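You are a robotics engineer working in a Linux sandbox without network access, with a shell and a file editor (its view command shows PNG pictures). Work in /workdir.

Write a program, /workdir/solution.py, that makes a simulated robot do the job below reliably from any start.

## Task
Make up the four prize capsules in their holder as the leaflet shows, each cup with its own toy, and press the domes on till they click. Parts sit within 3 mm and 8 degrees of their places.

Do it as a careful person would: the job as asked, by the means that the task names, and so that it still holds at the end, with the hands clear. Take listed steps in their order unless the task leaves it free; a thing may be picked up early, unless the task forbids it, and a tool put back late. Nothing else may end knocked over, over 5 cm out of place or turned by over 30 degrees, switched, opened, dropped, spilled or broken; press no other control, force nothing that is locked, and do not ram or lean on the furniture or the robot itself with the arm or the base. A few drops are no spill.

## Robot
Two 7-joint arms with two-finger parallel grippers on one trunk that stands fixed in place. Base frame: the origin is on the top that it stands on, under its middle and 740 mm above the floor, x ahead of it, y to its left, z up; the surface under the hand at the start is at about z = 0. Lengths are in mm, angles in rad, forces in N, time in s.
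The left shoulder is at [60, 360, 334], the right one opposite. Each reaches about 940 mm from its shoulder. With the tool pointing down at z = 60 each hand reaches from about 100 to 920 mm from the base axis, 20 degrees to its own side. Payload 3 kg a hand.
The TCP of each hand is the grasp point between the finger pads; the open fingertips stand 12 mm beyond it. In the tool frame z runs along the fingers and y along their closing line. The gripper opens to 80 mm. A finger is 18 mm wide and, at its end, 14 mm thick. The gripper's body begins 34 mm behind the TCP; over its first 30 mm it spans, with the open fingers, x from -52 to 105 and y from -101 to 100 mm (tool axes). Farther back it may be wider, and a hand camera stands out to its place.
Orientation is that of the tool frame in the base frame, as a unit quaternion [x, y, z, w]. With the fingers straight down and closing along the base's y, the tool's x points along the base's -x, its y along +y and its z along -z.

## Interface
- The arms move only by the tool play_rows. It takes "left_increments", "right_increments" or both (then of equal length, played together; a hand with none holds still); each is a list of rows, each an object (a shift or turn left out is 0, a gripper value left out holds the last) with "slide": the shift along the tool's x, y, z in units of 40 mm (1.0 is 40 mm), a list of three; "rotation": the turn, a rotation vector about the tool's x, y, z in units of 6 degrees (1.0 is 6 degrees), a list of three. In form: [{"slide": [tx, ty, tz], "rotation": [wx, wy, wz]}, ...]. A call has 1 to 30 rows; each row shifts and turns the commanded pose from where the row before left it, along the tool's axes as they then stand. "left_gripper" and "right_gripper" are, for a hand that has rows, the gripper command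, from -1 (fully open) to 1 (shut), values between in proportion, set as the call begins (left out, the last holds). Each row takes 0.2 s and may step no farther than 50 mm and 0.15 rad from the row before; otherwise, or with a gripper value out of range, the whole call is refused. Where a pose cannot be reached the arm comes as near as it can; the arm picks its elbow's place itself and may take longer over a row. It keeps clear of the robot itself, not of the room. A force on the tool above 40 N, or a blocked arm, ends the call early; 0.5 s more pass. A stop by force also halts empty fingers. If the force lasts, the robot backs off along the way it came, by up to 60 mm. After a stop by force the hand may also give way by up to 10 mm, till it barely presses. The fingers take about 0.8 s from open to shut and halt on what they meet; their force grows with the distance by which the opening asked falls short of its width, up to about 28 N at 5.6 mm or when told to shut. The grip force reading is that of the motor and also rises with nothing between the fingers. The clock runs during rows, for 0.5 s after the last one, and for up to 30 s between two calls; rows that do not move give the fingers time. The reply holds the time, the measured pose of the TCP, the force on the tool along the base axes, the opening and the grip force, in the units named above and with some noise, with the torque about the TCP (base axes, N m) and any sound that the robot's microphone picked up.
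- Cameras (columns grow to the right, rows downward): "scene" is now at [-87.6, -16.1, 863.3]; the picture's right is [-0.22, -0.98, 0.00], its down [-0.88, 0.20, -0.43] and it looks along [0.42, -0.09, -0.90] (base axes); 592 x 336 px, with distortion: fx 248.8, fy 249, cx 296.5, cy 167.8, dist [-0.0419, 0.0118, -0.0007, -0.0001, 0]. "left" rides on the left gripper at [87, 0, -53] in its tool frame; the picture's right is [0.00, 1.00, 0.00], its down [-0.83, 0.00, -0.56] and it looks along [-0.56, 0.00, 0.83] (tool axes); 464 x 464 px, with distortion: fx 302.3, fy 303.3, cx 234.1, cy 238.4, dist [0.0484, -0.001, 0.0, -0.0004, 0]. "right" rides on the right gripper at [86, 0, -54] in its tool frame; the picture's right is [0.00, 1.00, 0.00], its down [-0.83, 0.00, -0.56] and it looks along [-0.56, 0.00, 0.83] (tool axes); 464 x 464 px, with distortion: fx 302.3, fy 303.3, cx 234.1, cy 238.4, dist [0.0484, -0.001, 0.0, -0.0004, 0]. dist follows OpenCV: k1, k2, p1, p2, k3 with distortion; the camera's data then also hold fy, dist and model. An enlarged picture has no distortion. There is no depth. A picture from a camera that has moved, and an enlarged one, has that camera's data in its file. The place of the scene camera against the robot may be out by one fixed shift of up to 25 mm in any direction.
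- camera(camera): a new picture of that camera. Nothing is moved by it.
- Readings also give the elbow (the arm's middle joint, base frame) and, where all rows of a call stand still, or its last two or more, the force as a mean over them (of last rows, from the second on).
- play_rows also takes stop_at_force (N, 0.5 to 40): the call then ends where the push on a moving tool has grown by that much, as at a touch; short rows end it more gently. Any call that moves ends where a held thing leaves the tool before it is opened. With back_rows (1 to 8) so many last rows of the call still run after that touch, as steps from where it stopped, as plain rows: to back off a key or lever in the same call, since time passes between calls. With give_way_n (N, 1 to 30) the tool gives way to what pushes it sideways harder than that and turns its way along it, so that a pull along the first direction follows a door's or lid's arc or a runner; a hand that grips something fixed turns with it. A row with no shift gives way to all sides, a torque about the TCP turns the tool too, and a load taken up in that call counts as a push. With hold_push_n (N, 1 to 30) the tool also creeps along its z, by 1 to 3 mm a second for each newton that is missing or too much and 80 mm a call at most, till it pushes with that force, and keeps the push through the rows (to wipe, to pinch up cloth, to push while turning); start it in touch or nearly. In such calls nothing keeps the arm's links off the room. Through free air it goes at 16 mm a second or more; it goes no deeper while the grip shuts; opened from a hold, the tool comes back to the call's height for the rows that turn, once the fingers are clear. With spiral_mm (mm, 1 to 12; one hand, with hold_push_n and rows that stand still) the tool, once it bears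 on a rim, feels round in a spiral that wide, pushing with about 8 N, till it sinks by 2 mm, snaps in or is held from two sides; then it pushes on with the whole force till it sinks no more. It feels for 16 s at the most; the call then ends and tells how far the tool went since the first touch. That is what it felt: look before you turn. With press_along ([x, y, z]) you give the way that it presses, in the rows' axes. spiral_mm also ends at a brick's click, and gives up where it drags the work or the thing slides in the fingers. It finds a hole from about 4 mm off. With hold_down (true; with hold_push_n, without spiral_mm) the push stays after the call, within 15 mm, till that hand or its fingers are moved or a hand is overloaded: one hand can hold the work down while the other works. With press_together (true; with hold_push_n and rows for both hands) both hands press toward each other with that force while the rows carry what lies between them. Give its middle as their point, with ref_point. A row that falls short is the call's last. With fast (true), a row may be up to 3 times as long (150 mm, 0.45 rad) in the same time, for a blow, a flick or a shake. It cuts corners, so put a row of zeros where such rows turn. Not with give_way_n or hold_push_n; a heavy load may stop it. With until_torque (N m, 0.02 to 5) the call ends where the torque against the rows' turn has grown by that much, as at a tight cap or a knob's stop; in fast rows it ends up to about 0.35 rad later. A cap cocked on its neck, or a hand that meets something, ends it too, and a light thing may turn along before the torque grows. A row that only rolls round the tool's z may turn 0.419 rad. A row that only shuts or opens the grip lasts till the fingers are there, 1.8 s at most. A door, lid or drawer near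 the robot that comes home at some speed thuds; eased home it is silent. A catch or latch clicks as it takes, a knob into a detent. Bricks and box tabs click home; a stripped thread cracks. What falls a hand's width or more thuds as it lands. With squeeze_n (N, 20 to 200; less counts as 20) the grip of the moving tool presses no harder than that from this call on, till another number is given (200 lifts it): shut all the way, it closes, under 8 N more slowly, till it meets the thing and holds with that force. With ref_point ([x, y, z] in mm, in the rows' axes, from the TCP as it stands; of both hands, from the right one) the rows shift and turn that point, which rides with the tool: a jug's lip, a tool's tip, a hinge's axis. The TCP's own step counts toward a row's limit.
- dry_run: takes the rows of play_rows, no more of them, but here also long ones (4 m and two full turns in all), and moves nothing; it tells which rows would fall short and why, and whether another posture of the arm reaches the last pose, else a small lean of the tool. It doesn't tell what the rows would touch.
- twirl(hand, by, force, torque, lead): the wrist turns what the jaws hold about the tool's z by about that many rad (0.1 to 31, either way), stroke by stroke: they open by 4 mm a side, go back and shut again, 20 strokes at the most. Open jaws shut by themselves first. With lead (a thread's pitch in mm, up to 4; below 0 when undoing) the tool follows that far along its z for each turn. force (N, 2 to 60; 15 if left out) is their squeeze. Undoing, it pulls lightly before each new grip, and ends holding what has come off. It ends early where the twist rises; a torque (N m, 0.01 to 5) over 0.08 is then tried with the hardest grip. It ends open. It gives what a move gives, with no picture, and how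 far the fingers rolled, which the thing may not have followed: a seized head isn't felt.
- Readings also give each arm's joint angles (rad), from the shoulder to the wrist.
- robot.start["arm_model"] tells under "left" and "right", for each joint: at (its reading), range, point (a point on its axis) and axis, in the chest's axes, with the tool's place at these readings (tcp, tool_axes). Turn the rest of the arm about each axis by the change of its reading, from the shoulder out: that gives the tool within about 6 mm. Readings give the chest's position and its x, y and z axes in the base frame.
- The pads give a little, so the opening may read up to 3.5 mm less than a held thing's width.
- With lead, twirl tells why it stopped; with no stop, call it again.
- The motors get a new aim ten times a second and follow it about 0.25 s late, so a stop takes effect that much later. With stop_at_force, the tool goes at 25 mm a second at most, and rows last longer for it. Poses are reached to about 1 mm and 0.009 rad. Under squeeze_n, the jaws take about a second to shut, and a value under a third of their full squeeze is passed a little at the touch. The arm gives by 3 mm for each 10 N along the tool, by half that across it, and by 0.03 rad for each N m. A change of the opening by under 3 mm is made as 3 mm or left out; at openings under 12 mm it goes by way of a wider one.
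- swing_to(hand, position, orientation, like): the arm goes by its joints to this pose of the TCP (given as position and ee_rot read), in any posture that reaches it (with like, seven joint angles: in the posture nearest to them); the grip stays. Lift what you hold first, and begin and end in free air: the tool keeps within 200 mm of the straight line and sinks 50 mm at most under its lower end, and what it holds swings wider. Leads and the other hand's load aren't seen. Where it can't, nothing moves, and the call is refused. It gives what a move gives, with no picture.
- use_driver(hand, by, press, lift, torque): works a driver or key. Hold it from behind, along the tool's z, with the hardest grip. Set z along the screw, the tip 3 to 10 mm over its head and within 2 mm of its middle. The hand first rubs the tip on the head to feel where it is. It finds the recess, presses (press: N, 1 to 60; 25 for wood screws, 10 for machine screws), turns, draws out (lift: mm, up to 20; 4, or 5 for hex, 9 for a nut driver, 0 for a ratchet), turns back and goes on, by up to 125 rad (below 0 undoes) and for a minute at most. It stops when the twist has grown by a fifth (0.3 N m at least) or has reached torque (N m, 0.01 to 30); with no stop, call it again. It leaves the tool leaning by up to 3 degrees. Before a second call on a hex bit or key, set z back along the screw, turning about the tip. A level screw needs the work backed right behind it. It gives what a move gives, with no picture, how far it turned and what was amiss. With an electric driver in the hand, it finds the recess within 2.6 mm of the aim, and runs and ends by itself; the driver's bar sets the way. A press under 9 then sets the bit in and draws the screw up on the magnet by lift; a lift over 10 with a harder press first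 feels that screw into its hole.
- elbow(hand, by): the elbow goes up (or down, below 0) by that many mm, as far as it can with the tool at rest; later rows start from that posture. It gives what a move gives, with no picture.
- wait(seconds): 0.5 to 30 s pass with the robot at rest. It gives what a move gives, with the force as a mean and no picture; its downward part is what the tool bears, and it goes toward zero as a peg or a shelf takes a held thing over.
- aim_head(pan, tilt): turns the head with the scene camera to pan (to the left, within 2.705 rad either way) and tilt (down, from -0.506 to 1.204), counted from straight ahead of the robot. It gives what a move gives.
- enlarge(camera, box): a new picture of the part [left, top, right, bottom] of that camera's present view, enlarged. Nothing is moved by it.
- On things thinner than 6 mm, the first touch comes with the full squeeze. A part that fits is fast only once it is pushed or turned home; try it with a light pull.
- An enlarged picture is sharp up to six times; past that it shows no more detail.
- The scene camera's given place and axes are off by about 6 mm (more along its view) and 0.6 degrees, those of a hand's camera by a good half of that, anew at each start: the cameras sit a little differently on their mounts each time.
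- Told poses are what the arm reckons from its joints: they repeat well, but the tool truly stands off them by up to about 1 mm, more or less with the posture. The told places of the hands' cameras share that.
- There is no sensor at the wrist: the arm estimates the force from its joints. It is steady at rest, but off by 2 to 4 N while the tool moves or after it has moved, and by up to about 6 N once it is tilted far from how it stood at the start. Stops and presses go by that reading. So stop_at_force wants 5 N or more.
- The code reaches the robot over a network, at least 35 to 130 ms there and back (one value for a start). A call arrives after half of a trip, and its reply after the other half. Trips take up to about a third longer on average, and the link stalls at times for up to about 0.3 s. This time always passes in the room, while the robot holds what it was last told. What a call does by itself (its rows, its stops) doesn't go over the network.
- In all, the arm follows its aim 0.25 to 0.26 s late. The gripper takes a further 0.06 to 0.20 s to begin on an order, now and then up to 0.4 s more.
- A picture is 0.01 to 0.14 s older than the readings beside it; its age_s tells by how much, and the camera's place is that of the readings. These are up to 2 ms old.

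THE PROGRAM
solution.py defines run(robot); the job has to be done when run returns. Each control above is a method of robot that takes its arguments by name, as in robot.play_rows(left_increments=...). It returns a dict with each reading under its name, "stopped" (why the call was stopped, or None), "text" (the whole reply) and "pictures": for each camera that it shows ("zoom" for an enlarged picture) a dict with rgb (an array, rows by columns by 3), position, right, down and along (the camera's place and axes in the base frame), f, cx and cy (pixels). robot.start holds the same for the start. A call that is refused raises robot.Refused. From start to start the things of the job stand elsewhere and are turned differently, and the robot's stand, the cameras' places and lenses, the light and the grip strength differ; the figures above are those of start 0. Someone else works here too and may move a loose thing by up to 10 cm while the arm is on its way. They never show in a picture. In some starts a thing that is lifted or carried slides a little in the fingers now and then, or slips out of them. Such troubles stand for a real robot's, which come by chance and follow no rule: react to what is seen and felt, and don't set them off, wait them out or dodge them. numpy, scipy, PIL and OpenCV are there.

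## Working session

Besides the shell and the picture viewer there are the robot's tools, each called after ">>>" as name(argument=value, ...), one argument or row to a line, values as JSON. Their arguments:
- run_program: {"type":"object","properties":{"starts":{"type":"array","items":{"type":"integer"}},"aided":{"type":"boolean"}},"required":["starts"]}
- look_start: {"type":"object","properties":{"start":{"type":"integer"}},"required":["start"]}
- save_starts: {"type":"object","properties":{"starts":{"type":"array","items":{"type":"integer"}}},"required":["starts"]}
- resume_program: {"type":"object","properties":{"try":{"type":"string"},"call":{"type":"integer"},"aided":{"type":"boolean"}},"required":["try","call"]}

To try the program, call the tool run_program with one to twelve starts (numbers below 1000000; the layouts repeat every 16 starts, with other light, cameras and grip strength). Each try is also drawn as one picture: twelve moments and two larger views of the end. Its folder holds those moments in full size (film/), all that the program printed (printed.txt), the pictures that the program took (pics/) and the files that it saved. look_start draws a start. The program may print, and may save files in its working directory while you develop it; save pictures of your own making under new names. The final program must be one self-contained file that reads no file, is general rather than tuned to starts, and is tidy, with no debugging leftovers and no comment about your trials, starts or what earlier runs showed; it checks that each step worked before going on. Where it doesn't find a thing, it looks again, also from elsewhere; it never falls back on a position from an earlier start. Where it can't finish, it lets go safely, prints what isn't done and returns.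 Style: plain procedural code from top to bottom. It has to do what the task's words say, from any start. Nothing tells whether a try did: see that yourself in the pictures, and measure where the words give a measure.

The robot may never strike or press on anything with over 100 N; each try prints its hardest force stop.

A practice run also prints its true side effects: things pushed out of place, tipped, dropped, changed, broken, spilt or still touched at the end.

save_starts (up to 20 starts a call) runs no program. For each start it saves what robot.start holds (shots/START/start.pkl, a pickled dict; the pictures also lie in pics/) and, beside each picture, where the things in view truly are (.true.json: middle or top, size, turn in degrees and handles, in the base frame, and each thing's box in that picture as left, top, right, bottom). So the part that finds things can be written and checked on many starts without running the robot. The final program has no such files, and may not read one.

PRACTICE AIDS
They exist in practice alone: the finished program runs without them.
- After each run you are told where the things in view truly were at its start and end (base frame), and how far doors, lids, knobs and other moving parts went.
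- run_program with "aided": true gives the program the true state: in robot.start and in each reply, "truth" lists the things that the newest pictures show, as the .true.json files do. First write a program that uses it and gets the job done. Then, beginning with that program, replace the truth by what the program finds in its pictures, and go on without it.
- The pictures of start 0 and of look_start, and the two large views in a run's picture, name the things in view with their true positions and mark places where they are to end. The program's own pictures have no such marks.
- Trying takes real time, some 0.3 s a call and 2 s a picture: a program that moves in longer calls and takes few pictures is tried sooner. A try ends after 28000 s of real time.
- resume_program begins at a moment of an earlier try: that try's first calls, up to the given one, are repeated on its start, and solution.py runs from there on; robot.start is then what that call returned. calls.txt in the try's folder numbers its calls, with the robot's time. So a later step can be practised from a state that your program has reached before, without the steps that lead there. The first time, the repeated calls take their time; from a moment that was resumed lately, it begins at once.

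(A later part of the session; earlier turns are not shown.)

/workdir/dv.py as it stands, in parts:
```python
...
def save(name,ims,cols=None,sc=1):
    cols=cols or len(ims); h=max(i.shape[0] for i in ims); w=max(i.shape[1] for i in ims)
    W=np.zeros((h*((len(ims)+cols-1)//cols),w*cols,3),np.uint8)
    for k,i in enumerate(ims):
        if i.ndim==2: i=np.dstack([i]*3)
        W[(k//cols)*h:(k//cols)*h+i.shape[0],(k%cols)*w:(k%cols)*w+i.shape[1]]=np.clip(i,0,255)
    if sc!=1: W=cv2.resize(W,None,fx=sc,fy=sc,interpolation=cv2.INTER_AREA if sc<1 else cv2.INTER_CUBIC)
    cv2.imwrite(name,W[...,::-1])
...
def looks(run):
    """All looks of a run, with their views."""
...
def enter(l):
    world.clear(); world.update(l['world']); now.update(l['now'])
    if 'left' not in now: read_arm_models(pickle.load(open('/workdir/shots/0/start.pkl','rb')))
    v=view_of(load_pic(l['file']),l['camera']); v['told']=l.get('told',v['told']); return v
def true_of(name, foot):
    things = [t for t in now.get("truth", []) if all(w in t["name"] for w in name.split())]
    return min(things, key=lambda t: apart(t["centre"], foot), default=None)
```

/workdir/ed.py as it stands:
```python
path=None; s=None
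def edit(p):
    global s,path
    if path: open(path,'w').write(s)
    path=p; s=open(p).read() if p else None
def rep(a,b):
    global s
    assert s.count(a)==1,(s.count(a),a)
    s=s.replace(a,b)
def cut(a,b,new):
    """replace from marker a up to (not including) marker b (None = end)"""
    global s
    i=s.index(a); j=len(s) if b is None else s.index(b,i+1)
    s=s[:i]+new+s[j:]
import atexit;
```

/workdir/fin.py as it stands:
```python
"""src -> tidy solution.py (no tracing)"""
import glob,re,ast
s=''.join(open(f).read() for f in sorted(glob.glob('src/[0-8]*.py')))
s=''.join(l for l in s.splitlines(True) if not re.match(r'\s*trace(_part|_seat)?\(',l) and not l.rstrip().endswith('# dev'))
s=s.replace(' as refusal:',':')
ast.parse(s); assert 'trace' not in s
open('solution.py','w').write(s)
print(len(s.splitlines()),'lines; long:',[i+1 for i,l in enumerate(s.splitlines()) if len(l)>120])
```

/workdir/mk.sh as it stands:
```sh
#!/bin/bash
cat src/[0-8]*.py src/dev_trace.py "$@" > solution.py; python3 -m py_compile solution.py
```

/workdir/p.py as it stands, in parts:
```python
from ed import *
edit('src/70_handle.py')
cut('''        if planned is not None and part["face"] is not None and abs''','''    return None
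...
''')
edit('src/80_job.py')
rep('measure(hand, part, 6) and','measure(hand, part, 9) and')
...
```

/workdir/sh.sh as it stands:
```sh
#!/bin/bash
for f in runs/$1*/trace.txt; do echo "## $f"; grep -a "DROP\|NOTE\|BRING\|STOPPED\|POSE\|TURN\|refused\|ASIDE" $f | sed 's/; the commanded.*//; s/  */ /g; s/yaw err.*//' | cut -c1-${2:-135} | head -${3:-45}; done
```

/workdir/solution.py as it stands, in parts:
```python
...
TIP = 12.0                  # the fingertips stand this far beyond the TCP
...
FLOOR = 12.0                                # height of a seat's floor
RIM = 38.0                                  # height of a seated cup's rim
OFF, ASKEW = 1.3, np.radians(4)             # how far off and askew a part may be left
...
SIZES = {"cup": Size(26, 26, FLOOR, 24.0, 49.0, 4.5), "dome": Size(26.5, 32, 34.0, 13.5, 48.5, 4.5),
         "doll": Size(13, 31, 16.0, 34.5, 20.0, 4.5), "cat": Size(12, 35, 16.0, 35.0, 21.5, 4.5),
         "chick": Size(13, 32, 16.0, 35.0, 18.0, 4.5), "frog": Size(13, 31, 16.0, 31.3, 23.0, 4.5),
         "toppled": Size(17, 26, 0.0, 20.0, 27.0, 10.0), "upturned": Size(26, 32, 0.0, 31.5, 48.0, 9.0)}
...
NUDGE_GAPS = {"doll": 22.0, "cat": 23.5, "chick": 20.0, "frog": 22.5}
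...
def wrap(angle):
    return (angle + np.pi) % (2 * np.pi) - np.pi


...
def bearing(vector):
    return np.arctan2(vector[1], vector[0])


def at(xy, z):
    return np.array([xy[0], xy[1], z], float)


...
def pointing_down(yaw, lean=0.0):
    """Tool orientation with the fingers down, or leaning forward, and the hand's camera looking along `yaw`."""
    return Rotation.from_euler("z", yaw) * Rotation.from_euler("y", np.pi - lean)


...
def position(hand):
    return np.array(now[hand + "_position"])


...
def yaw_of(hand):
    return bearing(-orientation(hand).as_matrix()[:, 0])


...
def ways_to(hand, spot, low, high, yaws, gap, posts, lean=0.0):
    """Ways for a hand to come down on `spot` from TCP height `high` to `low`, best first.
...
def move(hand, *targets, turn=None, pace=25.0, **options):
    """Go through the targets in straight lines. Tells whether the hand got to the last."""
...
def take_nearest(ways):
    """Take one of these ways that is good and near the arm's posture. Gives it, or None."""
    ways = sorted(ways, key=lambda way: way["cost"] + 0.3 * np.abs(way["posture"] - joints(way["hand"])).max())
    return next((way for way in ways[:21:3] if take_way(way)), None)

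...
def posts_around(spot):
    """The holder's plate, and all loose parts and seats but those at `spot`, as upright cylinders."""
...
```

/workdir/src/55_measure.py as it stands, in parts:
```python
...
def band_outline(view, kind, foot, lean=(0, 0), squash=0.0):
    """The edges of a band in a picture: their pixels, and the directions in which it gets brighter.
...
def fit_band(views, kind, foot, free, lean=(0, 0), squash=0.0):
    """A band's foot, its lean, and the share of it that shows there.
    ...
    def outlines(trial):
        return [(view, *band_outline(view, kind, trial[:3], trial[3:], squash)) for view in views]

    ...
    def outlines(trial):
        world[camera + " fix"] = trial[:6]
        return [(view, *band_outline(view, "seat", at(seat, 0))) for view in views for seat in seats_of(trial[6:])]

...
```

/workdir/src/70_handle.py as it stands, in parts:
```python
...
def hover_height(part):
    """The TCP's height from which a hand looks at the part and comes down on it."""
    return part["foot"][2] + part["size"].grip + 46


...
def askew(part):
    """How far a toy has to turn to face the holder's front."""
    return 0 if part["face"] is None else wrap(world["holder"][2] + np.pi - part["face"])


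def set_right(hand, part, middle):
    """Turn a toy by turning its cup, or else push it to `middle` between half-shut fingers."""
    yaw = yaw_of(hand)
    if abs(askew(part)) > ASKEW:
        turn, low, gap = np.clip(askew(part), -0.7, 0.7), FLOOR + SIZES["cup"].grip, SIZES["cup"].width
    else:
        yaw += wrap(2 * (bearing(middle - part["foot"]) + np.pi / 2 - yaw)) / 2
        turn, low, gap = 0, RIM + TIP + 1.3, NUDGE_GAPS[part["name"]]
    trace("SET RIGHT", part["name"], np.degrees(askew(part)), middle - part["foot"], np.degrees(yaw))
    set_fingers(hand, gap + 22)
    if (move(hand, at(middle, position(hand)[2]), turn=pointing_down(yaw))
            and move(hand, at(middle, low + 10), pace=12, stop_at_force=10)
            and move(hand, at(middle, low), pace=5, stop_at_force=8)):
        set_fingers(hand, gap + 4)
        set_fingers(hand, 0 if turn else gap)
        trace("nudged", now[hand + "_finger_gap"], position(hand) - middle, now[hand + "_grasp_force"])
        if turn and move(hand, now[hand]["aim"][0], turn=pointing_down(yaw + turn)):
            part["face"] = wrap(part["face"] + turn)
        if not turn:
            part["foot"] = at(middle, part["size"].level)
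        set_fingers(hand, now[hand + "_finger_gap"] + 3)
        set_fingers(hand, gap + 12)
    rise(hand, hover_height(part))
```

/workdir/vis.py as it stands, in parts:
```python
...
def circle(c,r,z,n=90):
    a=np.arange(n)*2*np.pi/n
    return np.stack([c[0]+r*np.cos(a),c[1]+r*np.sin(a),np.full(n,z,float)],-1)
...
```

```bash
cd /workdir && awk -F'[][]' '$2>=268 && $2<=340' runs/055_start65/trace.txt | grep -v "swing\|route" | sed 's/  */ /g' | cut -c1-170; echo; awk -F'[][]' '$2>=525 && $2<=610' runs/055_start70/trace.txt | grep -v "route\|press" | sed 's/  */ /g' | cut -c1-170
```

```text
[268] sight frog 0.77 [0. 0.]
[268] face frog [ 404.59 -181.81 0. ] 165.4 True | err [-0.41 0.19 0. ] tilt 0 yaw err -0.6
[274] face frog [ 405.11 -181.96 0. ] 165.4 True | err [0.11 0.04 0. ] tilt 0 yaw err -0.6
[277] gripped 23.0 [0.41 0.51 0.2 ]
[280] under seat [-0.93 -0.06 -0. ] 0.42
[280] under cup [-1.18 0.15 -0. ] 0.81
[280] face frog [ 340.59 -249.72 61.2 ] 179.9 True | err [-0.41 0.28 0.2 ] tilt 0 yaw err -0.1
[280] held [ 0.27 0.2 -0. ] 0.23
[280] over frog [ 340.59 -249.72 61.2 ] 179.9 0 | err [-0.41 0.28 0.2 ] tilt 0 yaw err -0.1
[281] line up 0.58 0.5
[283] down [0.71 0.22 3.9 ] None 23.0
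[289] face frog [ 344.98 -249.98 16. ] 178.9 True | err [-0.02 0.02 0. ] tilt 0 yaw err -0.1
[289] under seat [-0.7 0.38 0. ] 0.44
[289] under cup [-0.89 0.75 -0. ] 1.0
[289] sits frog [ 5.21 -0.72 0. ] 1.25
[289] ===== frog 3 [ 344.98 -249.98 16. ]
[291] face frog [ 344.61 -250.26 16. ] 179.0 True | err [-0.39 -0.26 0. ] tilt 0 yaw err 0.0
[291] under seat [-1.09 0.02 -0. ] 0.44
[291] under cup [-1.33 0.37 -0. ] 1.0
[291] sits frog [ 5.24 -0.64 0. ] 1.11
[291] SET RIGHT frog 1.11 [-5.24 0.64 -0. ] 83.05
[297] ===== frog 3 [ 344.61 -250.26 16. ]
[301] face frog [ 344.62 -250.06 16. ] 179.2 True | err [-0.38 -0.06 0. ] tilt 0 yaw err 0.2
[301] under seat [-0.52 -0.25 0. ] 0.42
[301] under cup [-0.56 0.01 0. ] 0.93
[301] sits frog [ 4.59 -0.11 -0. ] 0.94
[301] SET RIGHT frog 0.94 [-4.59 0.11 0. ] 88.59
[306] ===== frog 3 [ 344.62 -250.06 16. ]
[310] face frog [ 344.72 -250.04 16. ] 179.1 True | err [-0.28 -0.04 0. ] tilt 0 yaw err 0.1
[310] under seat [-0.95 0.29 0. ] 0.47
[310] under cup [-1.17 0.65 -0. ] 1.0
[310] sits frog [ 5.21 -0.69 0. ] 0.97
[310] SET RIGHT frog 0.97 [-5.21 0.69 -0. ] 82.44
[320] ===== frog 3 [ 344.72 -250.04 16. ]
[324] face frog [ 344.62 -250.05 16. ] 179.1 True | err [-0.38 -0.05 0. ] tilt 0 yaw err 0.1
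[324] under seat [-0.99 0.29 0. ] 0.45
[324] under cup [-1.22 0.65 -0. ] 1.0
[324] sits frog [ 5.16 -0.7 0. ] 0.98
[324] SET RIGHT frog 0.98 [-5.16 0.7 -0. ] 82.26
[337] nudged 23.0 [ 0.24 0.05 35. ] 0.1

[528] band dome [ 156.59 -221.3 -0.29] None 0.92 | err [-0.41 -0.3 -0.29] tilt 0
[531] gripped 47.1 [ 0.41 0.11 -0.2 ]
[534] swing left [340. 50. 90.] [ 0.84 0.15 -0. 2.67 0. 0.32 0.05] [ 0.82 0.15 0.02 2.67 -0.01 0.32 0.07] None
[537] line up 0.45 -0.09
[537] under cup [-0.42 0.24 -0.04] 0.96
[537] held (3, 0.1) 0.0 [ 0.1 -0.03 -0.11] [0. 0.] 0.47
[537] over dome [339.58 50.53 54.02] None 0 | err [ 0.58 -0.47 0.02] tilt 0
[538] line up 0.38 -0.18
[540] line up 0.37 0.12
[541] down [0.44 0.03 5.16] None 51.9
[548] dome on seat [-0.32 -0.29 2.23] [-2.2 0.47] 0.47
[548] NOTE cocked
[548] ===== dome 3 [339.53 49.76 36.23]
[550] swing left [340. 50. 96.] [ 0.84 0.13 -0. 2.67 0. 0.34 -0.73] [ 0.77 0.13 0.06 2.67 -0.02 0.34 -0.72] None
[550] band dome [339.7 50.27 36.23] None 0.36 | err [-0.3 0.27 1.23] tilt 0
[556] band dome [339.4 49.11 34.98] None 0.62 | err [-0.6 -0.89 -0.02] tilt 0
[559] gripped 51.6 [ 0.1 0.43 -0.03]
[562] swing left [340. 50. 90.] [ 0.84 0.15 -0. 2.67 0. 0.32 -0.73] [ 0.75 0.15 0.07 2.67 -0.03 0.32 -0.71] None
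[564] line up 0.16 -0.02
[564] under cup [-0.21 -0.03 -0.04] 0.92
[564] held (3, 0.1) 0.0 [ 0.06 -0.02 -0.05] [0. 0.] 0.49
[564] over dome [339.99 50.17 54.03] None 0 | err [-0.01 -0.83 0.03] tilt 0
[565] line up 0.72 -0.08
[566] line up 0.25 -0.18
[568] down [0.04 0.24 5.86] None 51.6
[575] dome on seat [ 0.13 -0.92 0.48] [ 1.42 -1.42] 0.53
[575] NOTE cocked
[575] ===== dome 3 [339.99 49.13 34.48]
[577] swing left [340. 49. 94.] [ 0.84 0.14 -0. 2.67 0. 0.34 -1.52] [ 0.75 0.14 0.08 2.67 -0.02 0.34 -1.51] None
[577] band dome [338.87 49.25 34.48] None 0.65 | err [-1.13 -0.75 -0.52] tilt 0
[583] band dome [338.93 49.26 35.01] None 0.72 | err [-1.07 -0.74 0.01] tilt 0
[586] gripped 51.9 [ 0.03 0.35 -0.18]
[589] swing left [340. 50. 90.] [ 0.84 0.15 -0. 2.67 0. 0.32 -1.52] [ 0.79 0.15 0.04 2.67 -0.01 0.33 -1.51] None
[590] line up 0.52 -0.39
[590] under cup [-0.59 -0.1 0.09] 0.88
[590] held (3, 0.1) 0.0 [ 0.12 0. -0.17] [0. 0.] 0.69
[590] over dome [339.52 50.44 53.78] None 0 | err [-1.48 -0.56 -0.22] tilt 0
[592] line up 0.46 0.38
[594] line up 0.4 -0.12
[595] line up 0.19 0.28
[596] down [-0.14 -0.02 5.49] None 51.9
[603] dome on seat [-0.92 -0.41 0.5 ] [-0.21 0.3 ] 0.69
```

```bash
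cd /workdir && awk -F'[][]' '$2>=289 && $2<=345' runs/055_start65/trace.txt | grep  "swing\|route\|nudged\|SET" | sed 's/  */ /g' | cut -c1-170; awk '$2>=291 && $2<=298' runs/055_start65/calls.txt | cut -c1-250 | head -20; head -3 runs/055_start65/calls.txt | cut -c1-200; python3 - <<'EOF'
import pickle
s=pickle.load(open('/workdir/shots/0/start.pkl','rb'))
print(s['arm_model']['right']['range'], s['arm_model']['left']['range'])
EOF
```

```text
[289] route 1
[291] swing left [ 345. -250. 93.] [1.13 0.69 0. 1.71 0. 0.75 1.11] [ 1.15 0.68 -0.01 1.71 0.01 0.74 1.11] None
[291] SET RIGHT frog 1.11 [-5.24 0.64 -0. ] 83.05
[297] route 2
[299] swing left [ 342. -250. 98.] [ 1.54 0.76 -0.47 1.66 0.46 0.87 1.59] [ 1.56 0.76 -0.5 1.67 0.48 0.87 1.58] None
[301] swing left [ 345. -250. 93.] [1.13 0.69 0. 1.71 0. 0.75 1.12] [ 1.14 0.69 -0. 1.71 0. 0.75 1.11] None
[301] SET RIGHT frog 0.94 [-4.59 0.11 0. ] 88.59
[306] route 2
[309] swing left [ 342. -250. 97.] [ 1.53 0.76 -0.46 1.66 0.45 0.86 1.6 ] [ 1.51 0.75 -0.43 1.67 0.42 0.85 1.61] None
[310] swing left [ 345. -250. 93.] [1.13 0.69 0. 1.71 0. 0.75 1.12] [ 1.14 0.69 -0. 1.71 0. 0.75 1.12] None
[310] SET RIGHT frog 0.97 [-5.21 0.69 -0. ] 82.44
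[320] route 2
[322] swing left [ 342. -250. 97.] [ 1.54 0.76 -0.47 1.66 0.46 0.87 1.6 ] [ 1.57 0.77 -0.51 1.67 0.48 0.87 1.58] None
[324] swing left [ 345. -250. 93.] [1.13 0.69 0. 1.71 0. 0.75 1.12] [ 1.14 0.68 -0.01 1.71 0.01 0.74 1.11] None
[324] SET RIGHT frog 0.98 [-5.16 0.7 -0. ] 82.26
[337] nudged 23.0 [ 0.24 0.05 35. ] 0.1
[343] route 2
[345] swing left [ 340. -249. 97.] [ 1.54 0.75 -0.47 1.67 0.45 0.86 1.6 ] [ 1.51 0.74 -0.44 1.68 0.43 0.85 1.61] None
218 291.0 s enlarge
219 291.1 s enlarge
220 293.3 s play_rows
221 296.2 s play_rows
222 296.9 s play_rows
1 2.4 s play_rows
2 4.5 s play_rows
3 6.9 s swing_to
[[-2.86234, 2.86234], [-1.72788, 1.72788], [-2.86234, 2.86234], [0.10472, 3.03687], [-2.86234, 2.86234], [-0.57596, 3.12414], [-3.64774, 2.07694]] [[-2.86234, 2.86234], [-1.72788, 1.72788], [-2.86234, 2.86234], [0.10472, 3.03687], [-2.86234, 2.86234], [-0.57596, 3.12414], [-3.64774, 2.07694]]
```

```bash
cd /workdir && cat > tmp_ed.py <<'EOF'
from ed import *
edit('src/70_handle.py')
rep('''    yaw = yaw_of(hand)
    if abs(askew(part)) > ASKEW:
        turn, low, gap = np.clip(askew(part), -0.7, 0.7), FLOOR + SIZES["cup"].grip, SIZES["cup"].width
    else:
        yaw += wrap(2 * (bearing(middle - part["foot"]) + np.pi / 2 - yaw)) / 2
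        turn, low, gap = 0, RIM + TIP + 1.3, NUDGE_GAPS[part["name"]]
''','''    if abs(askew(part)) > ASKEW:
        yaw, turn = yaw_of(hand), np.clip(askew(part), -0.7, 0.7)
        low, gap = FLOOR + SIZES["cup"].grip, SIZES["cup"].width
    else:
        yaw, turn = bearing(middle - part["foot"]) + np.pi / 2, 0
        low, gap = RIM + TIP + 1.3, NUDGE_GAPS[part["name"]]
''')
rep('''    if (move(hand, at(middle, position(hand)[2]), turn=pointing_down(yaw))
            and move(hand, at(middle, low + 10), pace=12, stop_at_force=10)
''','''    way = take_nearest(ways_to(hand, middle[:2], low, hover_height(part), yaw + np.array([0, np.pi]), gap + 22,
                               posts_around(middle)))
    if (way and move(hand, at(middle, low + 10), pace=12, stop_at_force=10)
''')
rep('''turn=pointing_down(yaw + turn)):''','''turn=pointing_down(way["yaw"] + turn)):''')
edit(None)
EOF
python3 tmp_ed.py && python3 fin.py && awk 'length>120 {print FILENAME": "FNR": "$0}' solution.py
```

```text
1613 lines; long: [562, 763, 791, 813, 814, 841, 857, 882, 1593]
solution.py: 562:         total = cv2.GaussianBlur(np.dstack([(coarse - usual) * bare[..., None], bare]).astype(np.float32), (0, 0), 12 / step)
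solution.py: 763:         view["brightness"] = cv2.GaussianBlur(40 * np.log(view["rgb"] @ np.float32([0.45, 0.4, 0.15]) + 25), (0, 0), 0.9)
solution.py: 791:         slopes = np.array([((np.vstack([outline[1] for outline in outlines(numbers + nudge / 20)]) - pixels) * normals).sum(1)
solution.py: 813:     weight = sum(-side * np.exp(-((distance - radius - side * (half_width + half_height / 2)) / 0.5) ** 2) for side in sides)
solution.py: 814:     votes = sum(cv2.matchTemplate(slope.astype(np.float32), (weight * offset / distance).astype(np.float32), cv2.TM_CCORR)
solution.py: 841:     return max((fit_band(views, kind, foot, (3, 3, 0.1), lean) for _, foot, lean in guesses[:12]), key=lambda fit: fit[2])
solution.py: 857:     inner, outer = (ndimage.map_coordinates(value, spots.T[..., None] + radius * scale * circle, order=1, mode="nearest")
solution.py: 882:     """The camera's place, and how far the toy at `spot` reaches in each direction on a level; NaN where it is hidden."""
solution.py: 1593:             print(f"Not done: capsule {seat + 1} from the left lacks its {', '.join(names)}. The {names[0]}: {reasons[seat]}.")
```

```bash
cd /workdir && cat > tmp_ed.py <<'EOF'
from ed import *
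edit('src/40_see.py')
rep('''        total = cv2.GaussianBlur(np.dstack([(coarse - usual) * bare[..., None], bare]).astype(np.float32), (0, 0), 12 / step)
''','''        layers = np.dstack([(coarse - usual) * bare[..., None], bare]).astype(np.float32)
        total = cv2.GaussianBlur(layers, (0, 0), 12 / step)
''')
edit('src/55_measure.py')
rep('''        view["brightness"] = cv2.GaussianBlur(40 * np.log(view["rgb"] @ np.float32([0.45, 0.4, 0.15]) + 25), (0, 0), 0.9)
''','''        grey = view["rgb"] @ np.float32([0.45, 0.4, 0.15])
        view["brightness"] = cv2.GaussianBlur(40 * np.log(grey + 25), (0, 0), 0.9)
''')
rep('''        slopes = np.array([((np.vstack([outline[1] for outline in outlines(numbers + nudge / 20)]) - pixels) * normals).sum(1)
                           for nudge in np.diag(leeway)]).T[seen] * 20
''','''        nudged = np.array([np.vstack([outline[1] for outline in outlines(numbers + nudge / 20)])
                           for nudge in np.diag(leeway)])
        slopes = 20 * ((nudged - pixels) * normals).sum(2).T[seen]
''')
rep('''    weight = sum(-side * np.exp(-((distance - radius - side * (half_width + half_height / 2)) / 0.5) ** 2) for side in sides)
    votes = sum(cv2.matchTemplate(slope.astype(np.float32), (weight * offset / distance).astype(np.float32), cv2.TM_CCORR)
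                for slope, offset in zip(slopes, offsets)) / np.abs(weight).sum()
''','''    half = half_width + half_height / 2
    weight = sum(-side * np.exp(-((distance - radius - side * half) / 0.5) ** 2) for side in sides)
    patterns = (weight * offsets / distance / np.abs(weight).sum()).astype(np.float32)
    votes = sum(cv2.matchTemplate(slope.astype(np.float32), pattern, cv2.TM_CCORR)
                for slope, pattern in zip(slopes, patterns))
''')
rep('''    return max((fit_band(views, kind, foot, (3, 3, 0.1), lean) for _, foot, lean in guesses[:12]), key=lambda fit: fit[2])
''','''    fits = [fit_band(views, kind, foot, (3, 3, 0.1), lean) for _, foot, lean in guesses[:12]]
    return max(fits, key=lambda fit: fit[2])
''')
rep('''    inner, outer = (ndimage.map_coordinates(value, spots.T[..., None] + radius * scale * circle, order=1, mode="nearest")
                    for radius in (0.5, 2.1))
''','''    inner, outer = (ndimage.map_coordinates(value, spots.T[..., None] + radius * circle, order=1, mode="nearest")
                    for radius in (0.5 * scale, 2.1 * scale))
''')
rep('''"""The camera's place, and how far the toy at `spot` reaches in each direction on a level; NaN where it is hidden."""''',
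    '''"""The camera's place, and how far the toy at `spot` reaches in each direction; NaN where it is hidden."""''')
edit('src/80_job.py')
rep('''            print(f"Not done: capsule {seat + 1} from the left lacks its {', '.join(names)}. The {names[0]}: {reasons[seat]}.")
''','''            print(f"Not done: capsule {seat + 1} from the left lacks its {', '.join(names)}.",
                  f"The {names[0]}: {reasons[seat]}.")
''')
edit(None)
EOF
python3 tmp_ed.py && python3 fin.py && ./mk.sh && cat > t_eq.py <<'EOF'
# same numbers before and after the line wrapping?
import glob, pickle, numpy as np
def load(d):
    g={}
    exec(''.join(open(f).read() for f in sorted(glob.glob(d+'/[0-8]*.py'))),g); g['trace']=lambda *a:None
    return g
a,b=load('src_bak54'),load('src')
s=pickle.load(open('shots/0/start.pkl','rb'))
for g in (a,b):
    v=g['view_of'](s['pictures']['right'],'right')
    h=g['find_holder']([g['view_of'](s['pictures']['scene'],'scene')],(340,0),(180,540))
    print(h, g['measure_band'](v,'seat',np.array([290,40,0.]),10,3,0.1), g['dark_spots'](v,np.array([300,0,20.]))[1][:4], g['find_tilted_band']([v],'dome',np.array([400,-273.])))
EOF
python3 t_eq.py
```

```text
1620 lines; long: []
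[293.5 -69.    0. ] (array([300.,  50.,   0.]), array([0., 0.]), np.float64(0.0)) [0.8301529 0.8376122 1.0713329 0.6690699] (array([ 420.53973452, -252.5       ,   -6.35368444]), array([1.11022302e-16, 3.00000000e-01]), np.float64(0.0))
[293.5 -69.    0. ] (array([300.,  50.,   0.]), array([0., 0.]), np.float64(0.0)) [0.8301529 0.8376122 1.0713329 0.6690699] (array([ 420.53973452, -252.5       ,   -6.35368444]), array([1.11022302e-16, 3.00000000e-01]), np.float64(0.0))
```

```bash
cd /workdir && cat > t_eq.py <<'EOF'
import glob, pickle, numpy as np, cv2
def load(d):
    g={}
    exec(''.join(open(f).read() for f in sorted(glob.glob(d+'/[0-8]*.py'))),g); g['trace']=lambda *a:None
    return g
a,b=load('src_bak54'),load('src')
s=pickle.load(open('shots/0/start.pkl','rb'))
for g in (a,b):
    v=g['view_of'](s['pictures']['right'],'right')
    # a drawn ring, so that the fit has edges to work on
    pts=np.array([420,-25,21.3])+29.75*np.c_[np.cos(np.linspace(0,6.29,200)),np.sin(np.linspace(0,6.29,200)),np.zeros(200)]
    img=np.full(v['rgb'].shape,90,np.uint8); cv2.polylines(img,[(g['project'](v,pts)*16).astype(np.int32)],True,(220,220,220),4,cv2.LINE_AA,4)
    v['rgb']=img.astype(np.float32)
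    print(g['measure_band'](v,'seat',np.array([423,-21,0.]),10,3,0.1), g['band_votes']([v],'seat',np.array([423,-21,0.]),10))
EOF
python3 t_eq.py; sed -n 1,60p e27.py >/dev/null; ./mk.sh e27.py
```

```text
(array([419.791949  , -25.01819726,   3.50672984]), array([-0.00023427,  0.014228  ]), np.float64(0.6736111111111112)) (np.float64(0.9983577271686066), array([420., -25.,   0.]))
(array([419.791949  , -25.01819726,   3.50672984]), array([-0.00023427,  0.014228  ]), np.float64(0.6736111111111112)) (np.float32(0.9983578), array([420., -25.,   0.]))
```

>>> run_program(
  starts=[72,73],
  aided=true,
)

```text
start 72: the program ran to its end; ended at 1748 s after 1034 calls; force stops 0; side effects: none; picture: runs/056_start72/film.png
truly, at the start (base frame, mm): pink capsule cup middle [146.0, 130.0, 13.0], turned 128.0 degrees; toy doll middle [427.0, -299.0, 16.0], turned -81.0 degrees; blue capsule cup middle [529.0, 77.0, 13.0], turned -110.0 degrees; toy cat middle [292.0, 79.0, 18.0], turned -73.0 degrees; orange capsule cup middle [144.0, 32.0, 13.0], turned 153.0 degrees; toy chick middle [240.0, -253.0, 16.0], turned 96.0 degrees; purple capsule cup middle [393.0, -8.0, 13.0], turned 168.0 degrees; toy frog middle [249.0, -511.0, 15.0], turned 7.0 degrees; clear capsule dome middle [416.0, -388.0, 16.0], turned 153.0 degrees; clear capsule dome middle [467.0, -677.0, 16.0], turned -97.0 degrees; capsule leaflet middle [609.0, -202.0, 133.0], turned -78.0 degrees; gift box leaflet middle [901.0, 130.0, 133.0], turned 90.0 degrees
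truly, at the end (base frame, mm): pink capsule cup middle [340.0, -110.0, 25.0], turned 17.0 degrees; toy doll middle [341.0, -108.0, 32.0], turned -92.0 degrees; blue capsule cup middle [340.0, -190.0, 25.0], turned 47.0 degrees; toy cat middle [341.0, -188.0, 34.0], turned -87.0 degrees; orange capsule cup middle [340.0, -269.0, 25.0], turned -152.0 degrees; toy chick middle [340.0, -270.0, 32.0], turned -90.0 degrees; purple capsule cup middle [340.0, -349.0, 25.0], turned -95.0 degrees; toy frog middle [340.0, -349.0, 31.0], turned -90.0 degrees; clear capsule dome middle [340.0, -269.0, 50.0], turned 68.0 degrees; clear capsule dome middle [340.0, -190.0, 50.0], turned -165.0 degrees; clear capsule dome middle [193.0, -385.0, 16.0], turned -138.0 degrees; clear capsule dome middle [340.0, -110.0, 50.0], turned 127.0 degrees
Not done: capsule 4 from the left lacks its dome. The dome: dev once.

start 73: the program ran to its end; ended at 1525 s after 867 calls; force stops 0; side effects: none; picture: runs/056_start73/film.png
truly, at the start (base frame, mm): pink capsule cup middle [436.0, 61.0, 13.0], turned 119.0 degrees; toy doll middle [87.0, 92.0, 16.0], turned 72.0 degrees; blue capsule cup middle [304.0, 311.0, 13.0], turned -158.0 degrees; toy cat middle [140.0, 227.0, 18.0], turned 57.0 degrees; orange capsule cup middle [211.0, 64.0, 13.0], turned -5.0 degrees; toy chick middle [273.0, -109.0, 16.0], turned -46.0 degrees; purple capsule cup middle [219.0, 150.0, 13.0], turned -95.0 degrees; toy frog middle [185.0, -166.0, 15.0], turned 89.0 degrees; clear capsule dome middle [430.0, -20.0, 16.0], turned -80.0 degrees; clear capsule dome middle [311.0, -425.0, 16.0], turned 156.0 degrees; clear capsule dome middle [434.0, -104.0, 16.0], turned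 5.0 degrees; clear capsule dome middle [323.0, -295.0, 16.0], turned 140.0 degrees; capsule leaflet middle [600.0, -58.0, 133.0], turned -90.0 degrees
truly, at the end (base frame, mm): pink capsule cup middle [340.0, 89.0, 25.0], turned 120.0 degrees; toy doll middle [340.0, 89.0, 32.0], turned -90.0 degrees; blue capsule cup middle [339.0, 10.0, 25.0], turned 73.0 degrees; orange capsule cup middle [340.0, -71.0, 25.0], turned 88.0 degrees; toy chick middle [340.0, -79.0, 32.0], turned -88.0 degrees; purple capsule cup middle [340.0, -150.0, 25.0], turned -62.0 degrees; toy frog middle [340.0, -150.0, 31.0], turned -89.0 degrees; clear capsule dome middle [339.0, 16.0, 63.0], turned 169.0 degrees; clear capsule dome middle [339.0, -4.0, 49.0], turned -76.0 degrees; clear capsule dome middle [340.0, 89.0, 50.0], turned 22.0 degrees; clear capsule dome middle [340.0, -45.0, 42.0], turned -153.0 degrees
Not done: capsule 2 from the left lacks its dome. The dome: dev once.
Not done: capsule 3 from the left lacks its dome. The dome: dev once.
Not done: capsule 4 from the left lacks its dome. The dome: dev once.
```

```bash
cd /workdir && ./mk.sh; ./sh.sh 056 140 70
```

```text
## runs/056_start72/trace.txt
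[98] DROP pink cup 0 [22. 51. 57.] -> [23. 70. 15.] 8
[124] POSE pink cup [361.11 -39.89 1.65] None (7.281109158342567, 0.7268518518518519) | err [-1.89 0.11 3.65] tilt 8
[140] BRING OUT pink cup left 0 0 174.16 [363.22 -37.69 0. ]
[154] ASIDE [ 239.5 -119.7 85.3] [ 1.17 0.35 0.04 2.35 -0.03 0.45 -1.12] 49.3
[175] POSE pink cup [ 238.3 -121.3 0.08] None (0.50558649327011, 0.8009259259259259) | err [ 0.3 -0.3 0.08] tilt 0
[233] DROP blue cup 1 [ 32. -10. 60.] -> [ 71. -142. 26.] 90
[258] NOTE grip failed blue cup False 69.3 [-0.05 0.01 0.3 ]
[297] POSE blue cup [ 409.41 -333.23 16.46] None (31.491721065414275, 0.35185185185185186) | err [-1.59 -1.23 25.46] tilt 90
[316] BRING OUT doll left 0 0 130.71 [ 433. -301.5 0. ]
[334] ASIDE [ 240.1 -180.4 94.7] [ 1.21 0.44 0.04 2.15 -0.04 0.56 -1.86] 19.4
[360] POSE blue cup [ 405.24 -329.84 8.77] None (24.25063697231135, 0.25) | err [-2.76 2.16 15.77] tilt 90
[384] NOTE grip failed blue cup True 8.8 [0.87 0.13 0.3 ]
[409] POSE blue cup [ 409.69 -339.08 0.17] None (0.6632572008728995, 0.8472222222222222) | err [-0.31 -0.08 0.17] tilt 0
[469] DROP orange cup 2 [-19. 52. 60.] -> [-65. 76. 13.] 0
[496] POSE orange cup [ 275.07 -193.72 -0.19] None (0.7025588528854606, 0.8981481481481481) | err [ 0.07 0.28 -0.19] tilt 0
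[553] DROP purple cup 3 [-12. -42. 59.] -> [ -37. -121. 13.] 180
[586] POSE purple cup [ 290.21 -461.15 23.91] None (26.422924726200083, 0.23148148148148148) | err [-12.79 9.85 23.91] tilt 180
[610] TURN purple cup 0.6 48.8
[616] refused it found no way there; nothing moved
[622] ASIDE [180.2 -80.5 115.5] [ 0.39 1.04 0.96 2.02 -0.58 2.16 0.48] 48.8
[654] POSE purple cup [173.42 -60.54 -0.19] None (0.665529025649884, 0.7824074074074074) | err [ 0.42 0.46 -0.19] tilt 0
[858] DROP dome 0 [ 0. -34. 41.] -> [ -3. -36. 53.] 1
[891] BRING OUT dome right 0.42 16 7.52 [ 181. -384. 0.]
[913] ASIDE [ 440.5 -439.5 77.2] [-0.97 0.3 0.66 2.5 0.01 0.77 -2.66] 46.0
[933] POSE dome [ 429.39 -429.73 0.81] None (1.027528773177637, 0.7152777777777778) | err [0.39 0.27 0.81] tilt 0
[1022] DROP dome 1 [ 42. -32. 56.] -> [ 0. 80. 50.] 0
[1048] POSE dome [ 234.01 -116.02 29.01] None (12.174415876789315, 0.5625) | err [-1.99 1.98 35.01] tilt 168
[1070] TURN dome 0 47.1
[1078] refused it found no way there; nothing moved
[1082] ASIDE [140.2 -99.9 115. ] [0.75 0.46 0.23 2.48 1.7 1.32 0.2 ] 47.1
[1107] POSE dome [ 530.9 -372.11 26.56] None (29.2105176608704, 0.4270833333333333) | err [-5.1 -6.11 37.56] tilt 115
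[1118] BRING OUT dome right 0 0 237.55 [ 530.9 -372.11 0. ]
[1132] ASIDE [ 459.8 -400.5 91.3] [-0.15 0.11 0.04 2.71 -0.02 0.32 -0.87] 47.3
[1153] POSE dome [ 472.86 -379.44 29.47] None (15.062233286467324, 0.41898148148148145) | err [ 0.86 -3.44 35.47] tilt 168
[1179] TURN dome 0.25 47.1
[1192] ASIDE [180.2 -60.2 114.9] [0.38 0.81 0.64 2.02 0.01 1.85 0.45] 47.1
[1225] POSE dome [ 129. -106.45 29.02] None (12.206327211307801, 0.6041666666666666) | err [-1. -2.45 36.02] tilt 168
[1247] TURN dome 0.6 47.5
[1255] ASIDE [199.8 -40. 115.2] [-0.58 1.2 1.15 2.6 0.62 0.54 0.66] 47.5
[1293] POSE dome [210.9 -21.42 0.75] None (0.9682439339381379, 0.6504629629629629) | err [-0.1 -0.42 0.75] tilt 0
[1391] refused it found no way there; nothing moved
[1391] refused it found no way there; nothing moved
[1391] refused it found no way there; nothing moved
[1391] refused it found no way there; nothing moved
[1391] refused it found no way there; nothing moved
[1398] ASIDE [221.1 -79.7 74. ] [ 1.21 0.29 0.01 2.5 -0.01 0.35 0.44] 47.1
[1432] POSE dome [220.36 -79.99 0.5 ] None (1.0266413352067538, 0.5879629629629629) | err [0.36 0.01 0.5 ] tilt 0
[1518] DROP dome 3 [-25. -6. 55.] -> [ 0. 81. 50.] 0
[1552] BRING OUT dome right 0.3 3 2.86 [ 196. -390. 0.]
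[1573] BRING OUT dome right 0.3 3 2.86 [ 196. -390. 0.]
[1589] BRING OUT dome right 0.3 3 2.86 [ 196. -390. 0.]
[1605] BRING OUT dome right 0.3 3 2.86 [ 196. -390. 0.]
[1622] BRING OUT dome right 0.3 3 2.86 [ 196. -390. 0.]
[1640] BRING OUT dome right 0.3 3 2.86 [ 196. -390. 0.]
[1657] BRING OUT dome right 0.3 3 2.86 [ 196. -390. 0.]
[1674] BRING OUT dome right 0.3 3 2.86 [ 196. -390. 0.]
[1691] BRING OUT dome right 0.3 3 2.86 [ 196. -390. 0.]
[1708] BRING OUT dome right 0.3 3 2.86 [ 196. -390. 0.]
[1725] BRING OUT dome right 0.3 3 2.86 [ 196. -390. 0.]
[1742] BRING OUT dome right 0.3 3 2.86 [ 196. -390. 0.]
[1742] NOTE stuck dome it doesn't get into its place
[1742] NOTE stuck dome dev once
[1742] NOTE stuck dome dev once
## runs/056_start73/trace.txt
[78] DROP pink cup 0 [ 13. -39. 58.] -> [ 2. -70. 31.] 20
[109] POSE pink cup [343.52 25.4 19.25] None (20.517823008163084, 0.8194444444444444) | err [ 1.52 5.4 11.25] tilt 20
[120] BRING OUT pink cup right 0 0 164.46 [341.84 17.16 10.14]
[134] ASIDE [380.8 219.4 91.7] [ 1.08 0.66 -0.02 1.76 0.01 0.72 0.27] 47.9
[152] POSE pink cup [386.46 224.78 1.18] None (0.7970976286815905, 0.8194444444444444) | err [-0.54 0.78 1.18] tilt 0
[207] DROP blue cup 1 [-1. 31. 60.] -> [12. 25. 34.] 0
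[234] POSE blue cup [352.6 36.02 21.9 ] None (1.0941081202019747, 0.6388888888888888) | err [0.6 1.02 0.9 ] tilt 0
[296] DROP orange cup 2 [ 31. -27. 60.] -> [ 55. -25. 19.] 21
[324] POSE orange cup [389.9 -94.01 7.76] None (21.34569636854365, 0.7361111111111112) | err [-5.1 0.99 13.76] tilt 21
[341] BRING OUT orange cup left 0 0 170.74 [398.64 -94.22 0. ]
[355] ASIDE [ 261. -240. 89.7] [ 1.25 0.59 0. 1.89 -0. 0.66 1.25] 49.0
[360] STOPPED play_rows stopped in row 3 (left hand): the force on the tool changed by as much as was asked
[374] POSE orange cup [ 254.86 -240.22 0.48] None (0.9129784137456218, 0.7453703703703703) | err [0.86 0.78 0.48] tilt 0
[436] DROP purple cup 3 [52. -5. 60.] -> [ 70. -11. 13.] 0
[465] POSE purple cup [ 409.56 -160.21 1.11] None (1.4586295890563201, 0.6898148148148148) | err [0.56 0.79 1.11] tilt 0
[558] refused it found no way there; nothing moved
[562] BRING OUT cat right 0.42 4 26.27 [139.62 228.85 0. ]
[577] ASIDE [239.1 220.6 94.3] [ 0.5 0.66 0.71 2.12 -0.02 0.38 -1.26] 21.7
[769] DROP dome 0 [-11. 51. 40.] -> [-2. 52. 34.] 43
[802] POSE dome [ 443.98 -103.71 1.01] None (0.6992810389085333, 0.6180555555555556) | err [0.98 0.29 1.01] tilt 0
[879] DROP dome 1 [ 3. -37. 55.] -> [ 3. -40. 54.] 0
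[897] STOPPED play_rows stopped in row 3 (right hand): the force on the tool changed by as much as was asked
[897] NOTE grip failed dome False 68.9 [ 1.13 0.31 24.1 ]
[930] POSE dome [ 311.55 -425.4 0.9 ] None (1.0411680233219265, 0.5787037037037037) | err [ 0.55 -0.4 0.9 ] tilt 0
[964] STOPPED play_rows stopped in row 3 (right hand): the force on the tool changed by as much as was asked
[970] NOTE cocked
[1028] POSE dome [335.01 142.18 24.99] None (30.548021452977046, 0.2962962962962963) | err [ 2.01 -3.82 31.99] tilt 39
[1053] TURN dome 0 47.9
[1060] ASIDE [279.7 259.7 115. ] [0.33 0.97 0.72 1.81 1.2 0.96 0.61] 47.6
[1093] POSE dome [291.07 249.17 30.31] None (12.43160717769008, 0.48842592592592593) | err [-1.93 -1.83 36.31] tilt 168
[1119] TURN dome 0.6 47.9
[1135] ASIDE [300. 260.2 115.3] [ 1.41 0.62 -0.09 2.1 -2.51 1.07 -0.2 ] 47.2
[1165] POSE dome [292.07 253.12 1.29] None (1.025349132263801, 0.7013888888888888) | err [0.07 0.12 1.29] tilt 0
[1189] STOPPED play_rows stopped in row 4 (right hand): the force on the tool changed by as much as was asked
[1191] STOPPED play_rows stopped in row 2 (right hand): the force on the tool changed by as much as was asked
[1197] NOTE cocked
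[1307] NOTE stuck dome it can't be found
[1414] NOTE stuck dome it can't be found
[1520] NOTE stuck dome it can't be found
[1520] NOTE stuck dome dev once
[1520] NOTE stuck dome dev once
[1520] NOTE stuck dome dev once
[1520] NOTE stuck dome dev once
[1520] NOTE stuck dome dev once
[1520] NOTE stuck dome dev once
```

```bash
cd /workdir && awk -F'[][]' '($2>=880 && $2<=900) || ($2>=1535 && $2<=1592)' runs/056_start72/trace.txt | sed 's/  */ /g' | cut -c1-170; awk '$2>=1550 && $2<=1556' runs/056_start72/calls.txt; ls runs/056_start72/pics | tail -3; cat dv.py
```

```text
[883] swing left [458. 262. 255.] [ 1.18 -0.19 -0.98 2.37 -0. 1.23 0.12] [ 1.2 -0.2 -1. 2.37 -0.01 1.23 0.13] None
[885] swing left [575. 635. 408.] [ 1.39 -0.25 -1.84 1.78 0. 1.29 0. ] [ 1.38 -0.28 -1.81 1.77 -0.04 1.3 0.02] None
[885] route 2
[888] swing right [ 401. -510. 246.] [ 0.09 -0.65 -0.66 2.95 -1.35 0.48 -0.18] [ 0.09 -0.65 -0.65 2.95 -1.35 0.48 -0.19] None
[891] swing right [ 195. -392. 60.] [-0.04 0.43 -0.44 2.72 -2.7 -0.5 -0.37] [-0.02 0.43 -0.46 2.72 -2.68 -0.5 -0.39] None
[891] BRING OUT dome right 0.42 16 7.52 [ 181. -384. 0.]
[891] sight dome 0.93 [-0.06 -1. ]
[891] band dome [ 180.69 -384.97 -0. ] None 0.9 | err [-1.31 0.03 -0. ] tilt 0
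[900] gripped 46.0 [-0.06 0.19 -0.16]
[1537] swing left [426. 121. 264.] [ 0.91 0.1 -0.33 2.09 0. 1.51 0.2 ] [ 0.8 0.1 -0.22 2.09 -0.01 1.51 0.21] None
[1539] swing left [ 340. -350. 94.] [ 1.2 0.98 -0. 1.17 0. 0.99 0.41] [ 1.2 0.98 -0.01 1.18 0.01 0.99 0.41] None
[1539] band dome [ 339.52 -349.69 34. ] None 0.12 | err [ -0.48 -80.69 0. ] tilt 0
[1539] ===== dome 3 [ 196. -390. 0.]
[1539] route 2
[1544] swing left [458. 143. 254.] [ 1.39 0.24 -0.88 2.05 0. 1.51 0.2 ] [ 1.34 0.22 -0.82 2.05 -0.01 1.51 0.21] None
[1546] swing left [575. 635. 408.] [ 1.39 -0.25 -1.84 1.78 0. 1.29 0. ] [ 1.38 -0.29 -1.81 1.77 -0.04 1.3 0.02] None
[1546] route 2
[1549] swing right [ 380. -527. 297.] [ 0.02 -0.91 -0.6 3.01 -1.35 0.63 -0.17] [ 0.02 -0.91 -0.6 3. -1.35 0.63 -0.17] None
[1552] swing right [ 199. -392. 60.] [-0.05 0.33 -0.42 2.79 -2.7 -0.39 -0.34] [-0.04 0.33 -0.44 2.79 -2.69 -0.39 -0.36] None
[1552] BRING OUT dome right 0.3 3 2.86 [ 196. -390. 0.]
[1552] sight dome 0.24 [-14.54 13.27]
[1552] route 3
[1554] swing right [ 408. -511. 183.] [-0.05 -0.24 -0.58 2.81 -2.01 0.11 -0.27] [-0.07 -0.24 -0.56 2.81 -1.99 0.11 -0.29] None
[1556] swing right [ 379. -527. 297.] [ 0.02 -0.91 -0.61 3.01 -1.34 0.62 -0.18] [ 0.04 -0.92 -0.63 3. -1.34 0.65 -0.18] None
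[1559] swing right [ 514. -589. 426.] [ 0.38 -0.25 -0.83 2.02 0. 1.29 0. ] [ 0.38 -0.25 -0.83 2.01 0. 1.29 0. ] None
[1559] route 1
[1562] swing left [514. 590. 426.] [ 0.38 -0.25 -0.83 2.02 0. 1.29 0. ] [ 0.39 -0.25 -0.84 2.02 0. 1.29 -0. ] None
[1562] ===== dome 3 [ 196. -390. 0.]
[1562] route 2
[1570] swing right [ 380. -527. 297.] [ 0.02 -0.91 -0.61 3.01 -1.35 0.63 -0.17] [ 0.02 -0.91 -0.6 3.01 -1.35 0.62 -0.17] None
[1573] swing right [ 199. -392. 60.] [-0.05 0.33 -0.42 2.79 -2.7 -0.39 -0.34] [-0.04 0.33 -0.44 2.79 -2.68 -0.39 -0.37] None
[1573] BRING OUT dome right 0.3 3 2.86 [ 196. -390. 0.]
[1573] sight dome 0.26 [-13.34 12.61]
[1573] route 2
[1576] swing right [ 379. -527. 297.] [ 0.02 -0.91 -0.61 3.01 -1.34 0.63 -0.18] [ 0.03 -0.92 -0.61 3.01 -1.35 0.63 -0.18] None
[1578] swing right [ 514. -589. 426.] [ 0.38 -0.25 -0.83 2.02 0. 1.29 0. ] [ 0.39 -0.25 -0.83 2.01 0. 1.29 0. ] None
[1578] ===== dome 3 [ 196. -390. 0.]
[1578] route 2
[1586] swing right [ 380. -526. 297.] [ 0.02 -0.91 -0.61 3.01 -1.35 0.63 -0.17] [ 0.02 -0.91 -0.6 3.01 -1.35 0.63 -0.17] None
[1589] swing right [ 199. -392. 60.] [-0.05 0.33 -0.42 2.79 -2.7 -0.39 -0.34] [-0.03 0.33 -0.45 2.79 -2.68 -0.39 -0.36] None
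[1589] BRING OUT dome right 0.3 3 2.86 [ 196. -390. 0.]
[1589] sight dome 0.23 [-14.38 13.4 ]
[1589] route 2
[1592] swing right [ 379. -528. 297.] [ 0.02 -0.92 -0.62 3.01 -1.34 0.63 -0.18] [ 0.04 -0.92 -0.63 3. -1.35 0.64 -0.18] None
883 1552.2 s swing_to
884 1552.3 s enlarge
885 1554.4 s swing_to
998_zoom.png
999_zoom.json
999_zoom.png
import json,glob,pickle,sys,time,re
exec(''.join(open(f).read() for f in sorted(glob.glob('/workdir/src/[0-8]*.py'))))
np.set_printoptions(precision=2,suppress=True,linewidth=170)
def trace(*a): print(*a)
def load_pic(f):
    p=json.load(open(f[:-4]+'.json')); p['rgb']=cv2.imread(f)[...,::-1].copy(); return p
def save(name,ims,cols=None,sc=1):
    cols=cols or len(ims); h=max(i.shape[0] for i in ims); w=max(i.shape[1] for i in ims)
    W=np.zeros((h*((len(ims)+cols-1)//cols),w*cols,3),np.uint8)
    for k,i in enumerate(ims):
        if i.ndim==2: i=np.dstack([i]*3)
        W[(k//cols)*h:(k//cols)*h+i.shape[0],(k%cols)*w:(k%cols)*w+i.shape[1]]=np.clip(i,0,255)
    if sc!=1: W=cv2.resize(W,None,fx=sc,fy=sc,interpolation=cv2.INTER_AREA if sc<1 else cv2.INTER_CUBIC)
    cv2.imwrite(name,W[...,::-1])
def truth0(i): return json.load(open(f'/workdir/shots/{i%16}/pics/000_scene.true.json'))['things']
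def looks(run):
    """All looks of a run, with their views."""
    fs=sorted(glob.glob(f'{run}/pics/*_zoom.png'),key=lambda f:int(f.split('/')[-1].split('_')[0])); out=[]
    with open(f'{run}/looks.pkl','rb') as h:
        while True:
            try: out.append(pickle.load(h))
            except EOFError: break
    if len(fs)>len(out): fs=fs[len(fs)-len(out):]
    for l,f in zip(out,fs): l['file']=f; l['run']=run
    return [l for l in out if 'file' in l]
def enter(l):
    world.clear(); world.update(l['world']); now.update(l['now'])
    if 'left' not in now: read_arm_models(pickle.load(open('/workdir/shots/0/start.pkl','rb')))
    v=view_of(load_pic(l['file']),l['camera']); v['told']=l.get('told',v['told']); return v
def true_of(name, foot):
    things = [t for t in now.get("truth", []) if all(w in t["name"] for w in name.split())]
    return min(things, key=lambda t: apart(t["centre"], foot), default=None)
```

```bash
cd /workdir && cat > t_s1.py <<'EOF'
from dv import *
L=looks('runs/056_start72')
ims=[]
for l in L:
    if l['by']=='sight' and (abs(l['now']['t']-891)<1 or abs(l['now']['t']-1552)<1):
        v=enter(l); t=true_of('dome',l['part']['foot']); print(l['file'], l['part']['foot'], t and t['centre'], t and t['tilt'])
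        im=v['rgb'].astype(np.uint8).copy()
        p,n=band_outline(v,'dome',at(l['part']['foot'],0))
        for q in p[::4]: cv2.circle(im,tuple(np.round(q).astype(int)),1,(255,0,0),-1)
        ims.append(im)
save('tmp.png',ims)
EOF
python3 t_s1.py
```

```text
runs/056_start72/pics/571_zoom.png [ 181. -384.    0.] [182.0, -385.0, 16.0] 0
runs/056_start72/pics/953_zoom.png [ 196. -390.    0.] [193.0, -385.0, 16.0] 168
```

View /workdir/tmp.png

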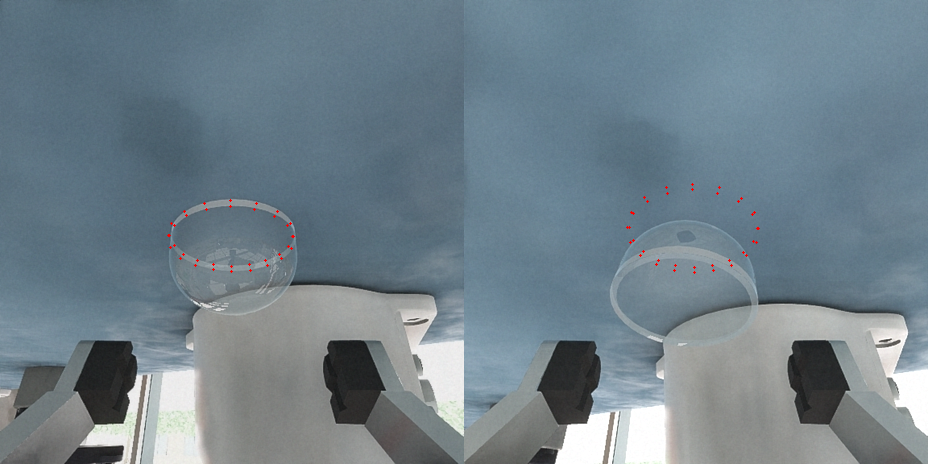

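```bash
cd /workdir && ./mk.sh && tail -3 solution.py | cut -c1-80 && grep -c "dev once" solution.py
```

```text
    for hand in HANDS: now[hand].setdefault("aim", (position(hand), orientation(
    trace("restored", l["now"]["t"], robot.start["t"], l["by"], l["part"])
    return l["part"] and dict(l["part"], size=SIZES[kind_of(l["part"]["name"])])
0
```

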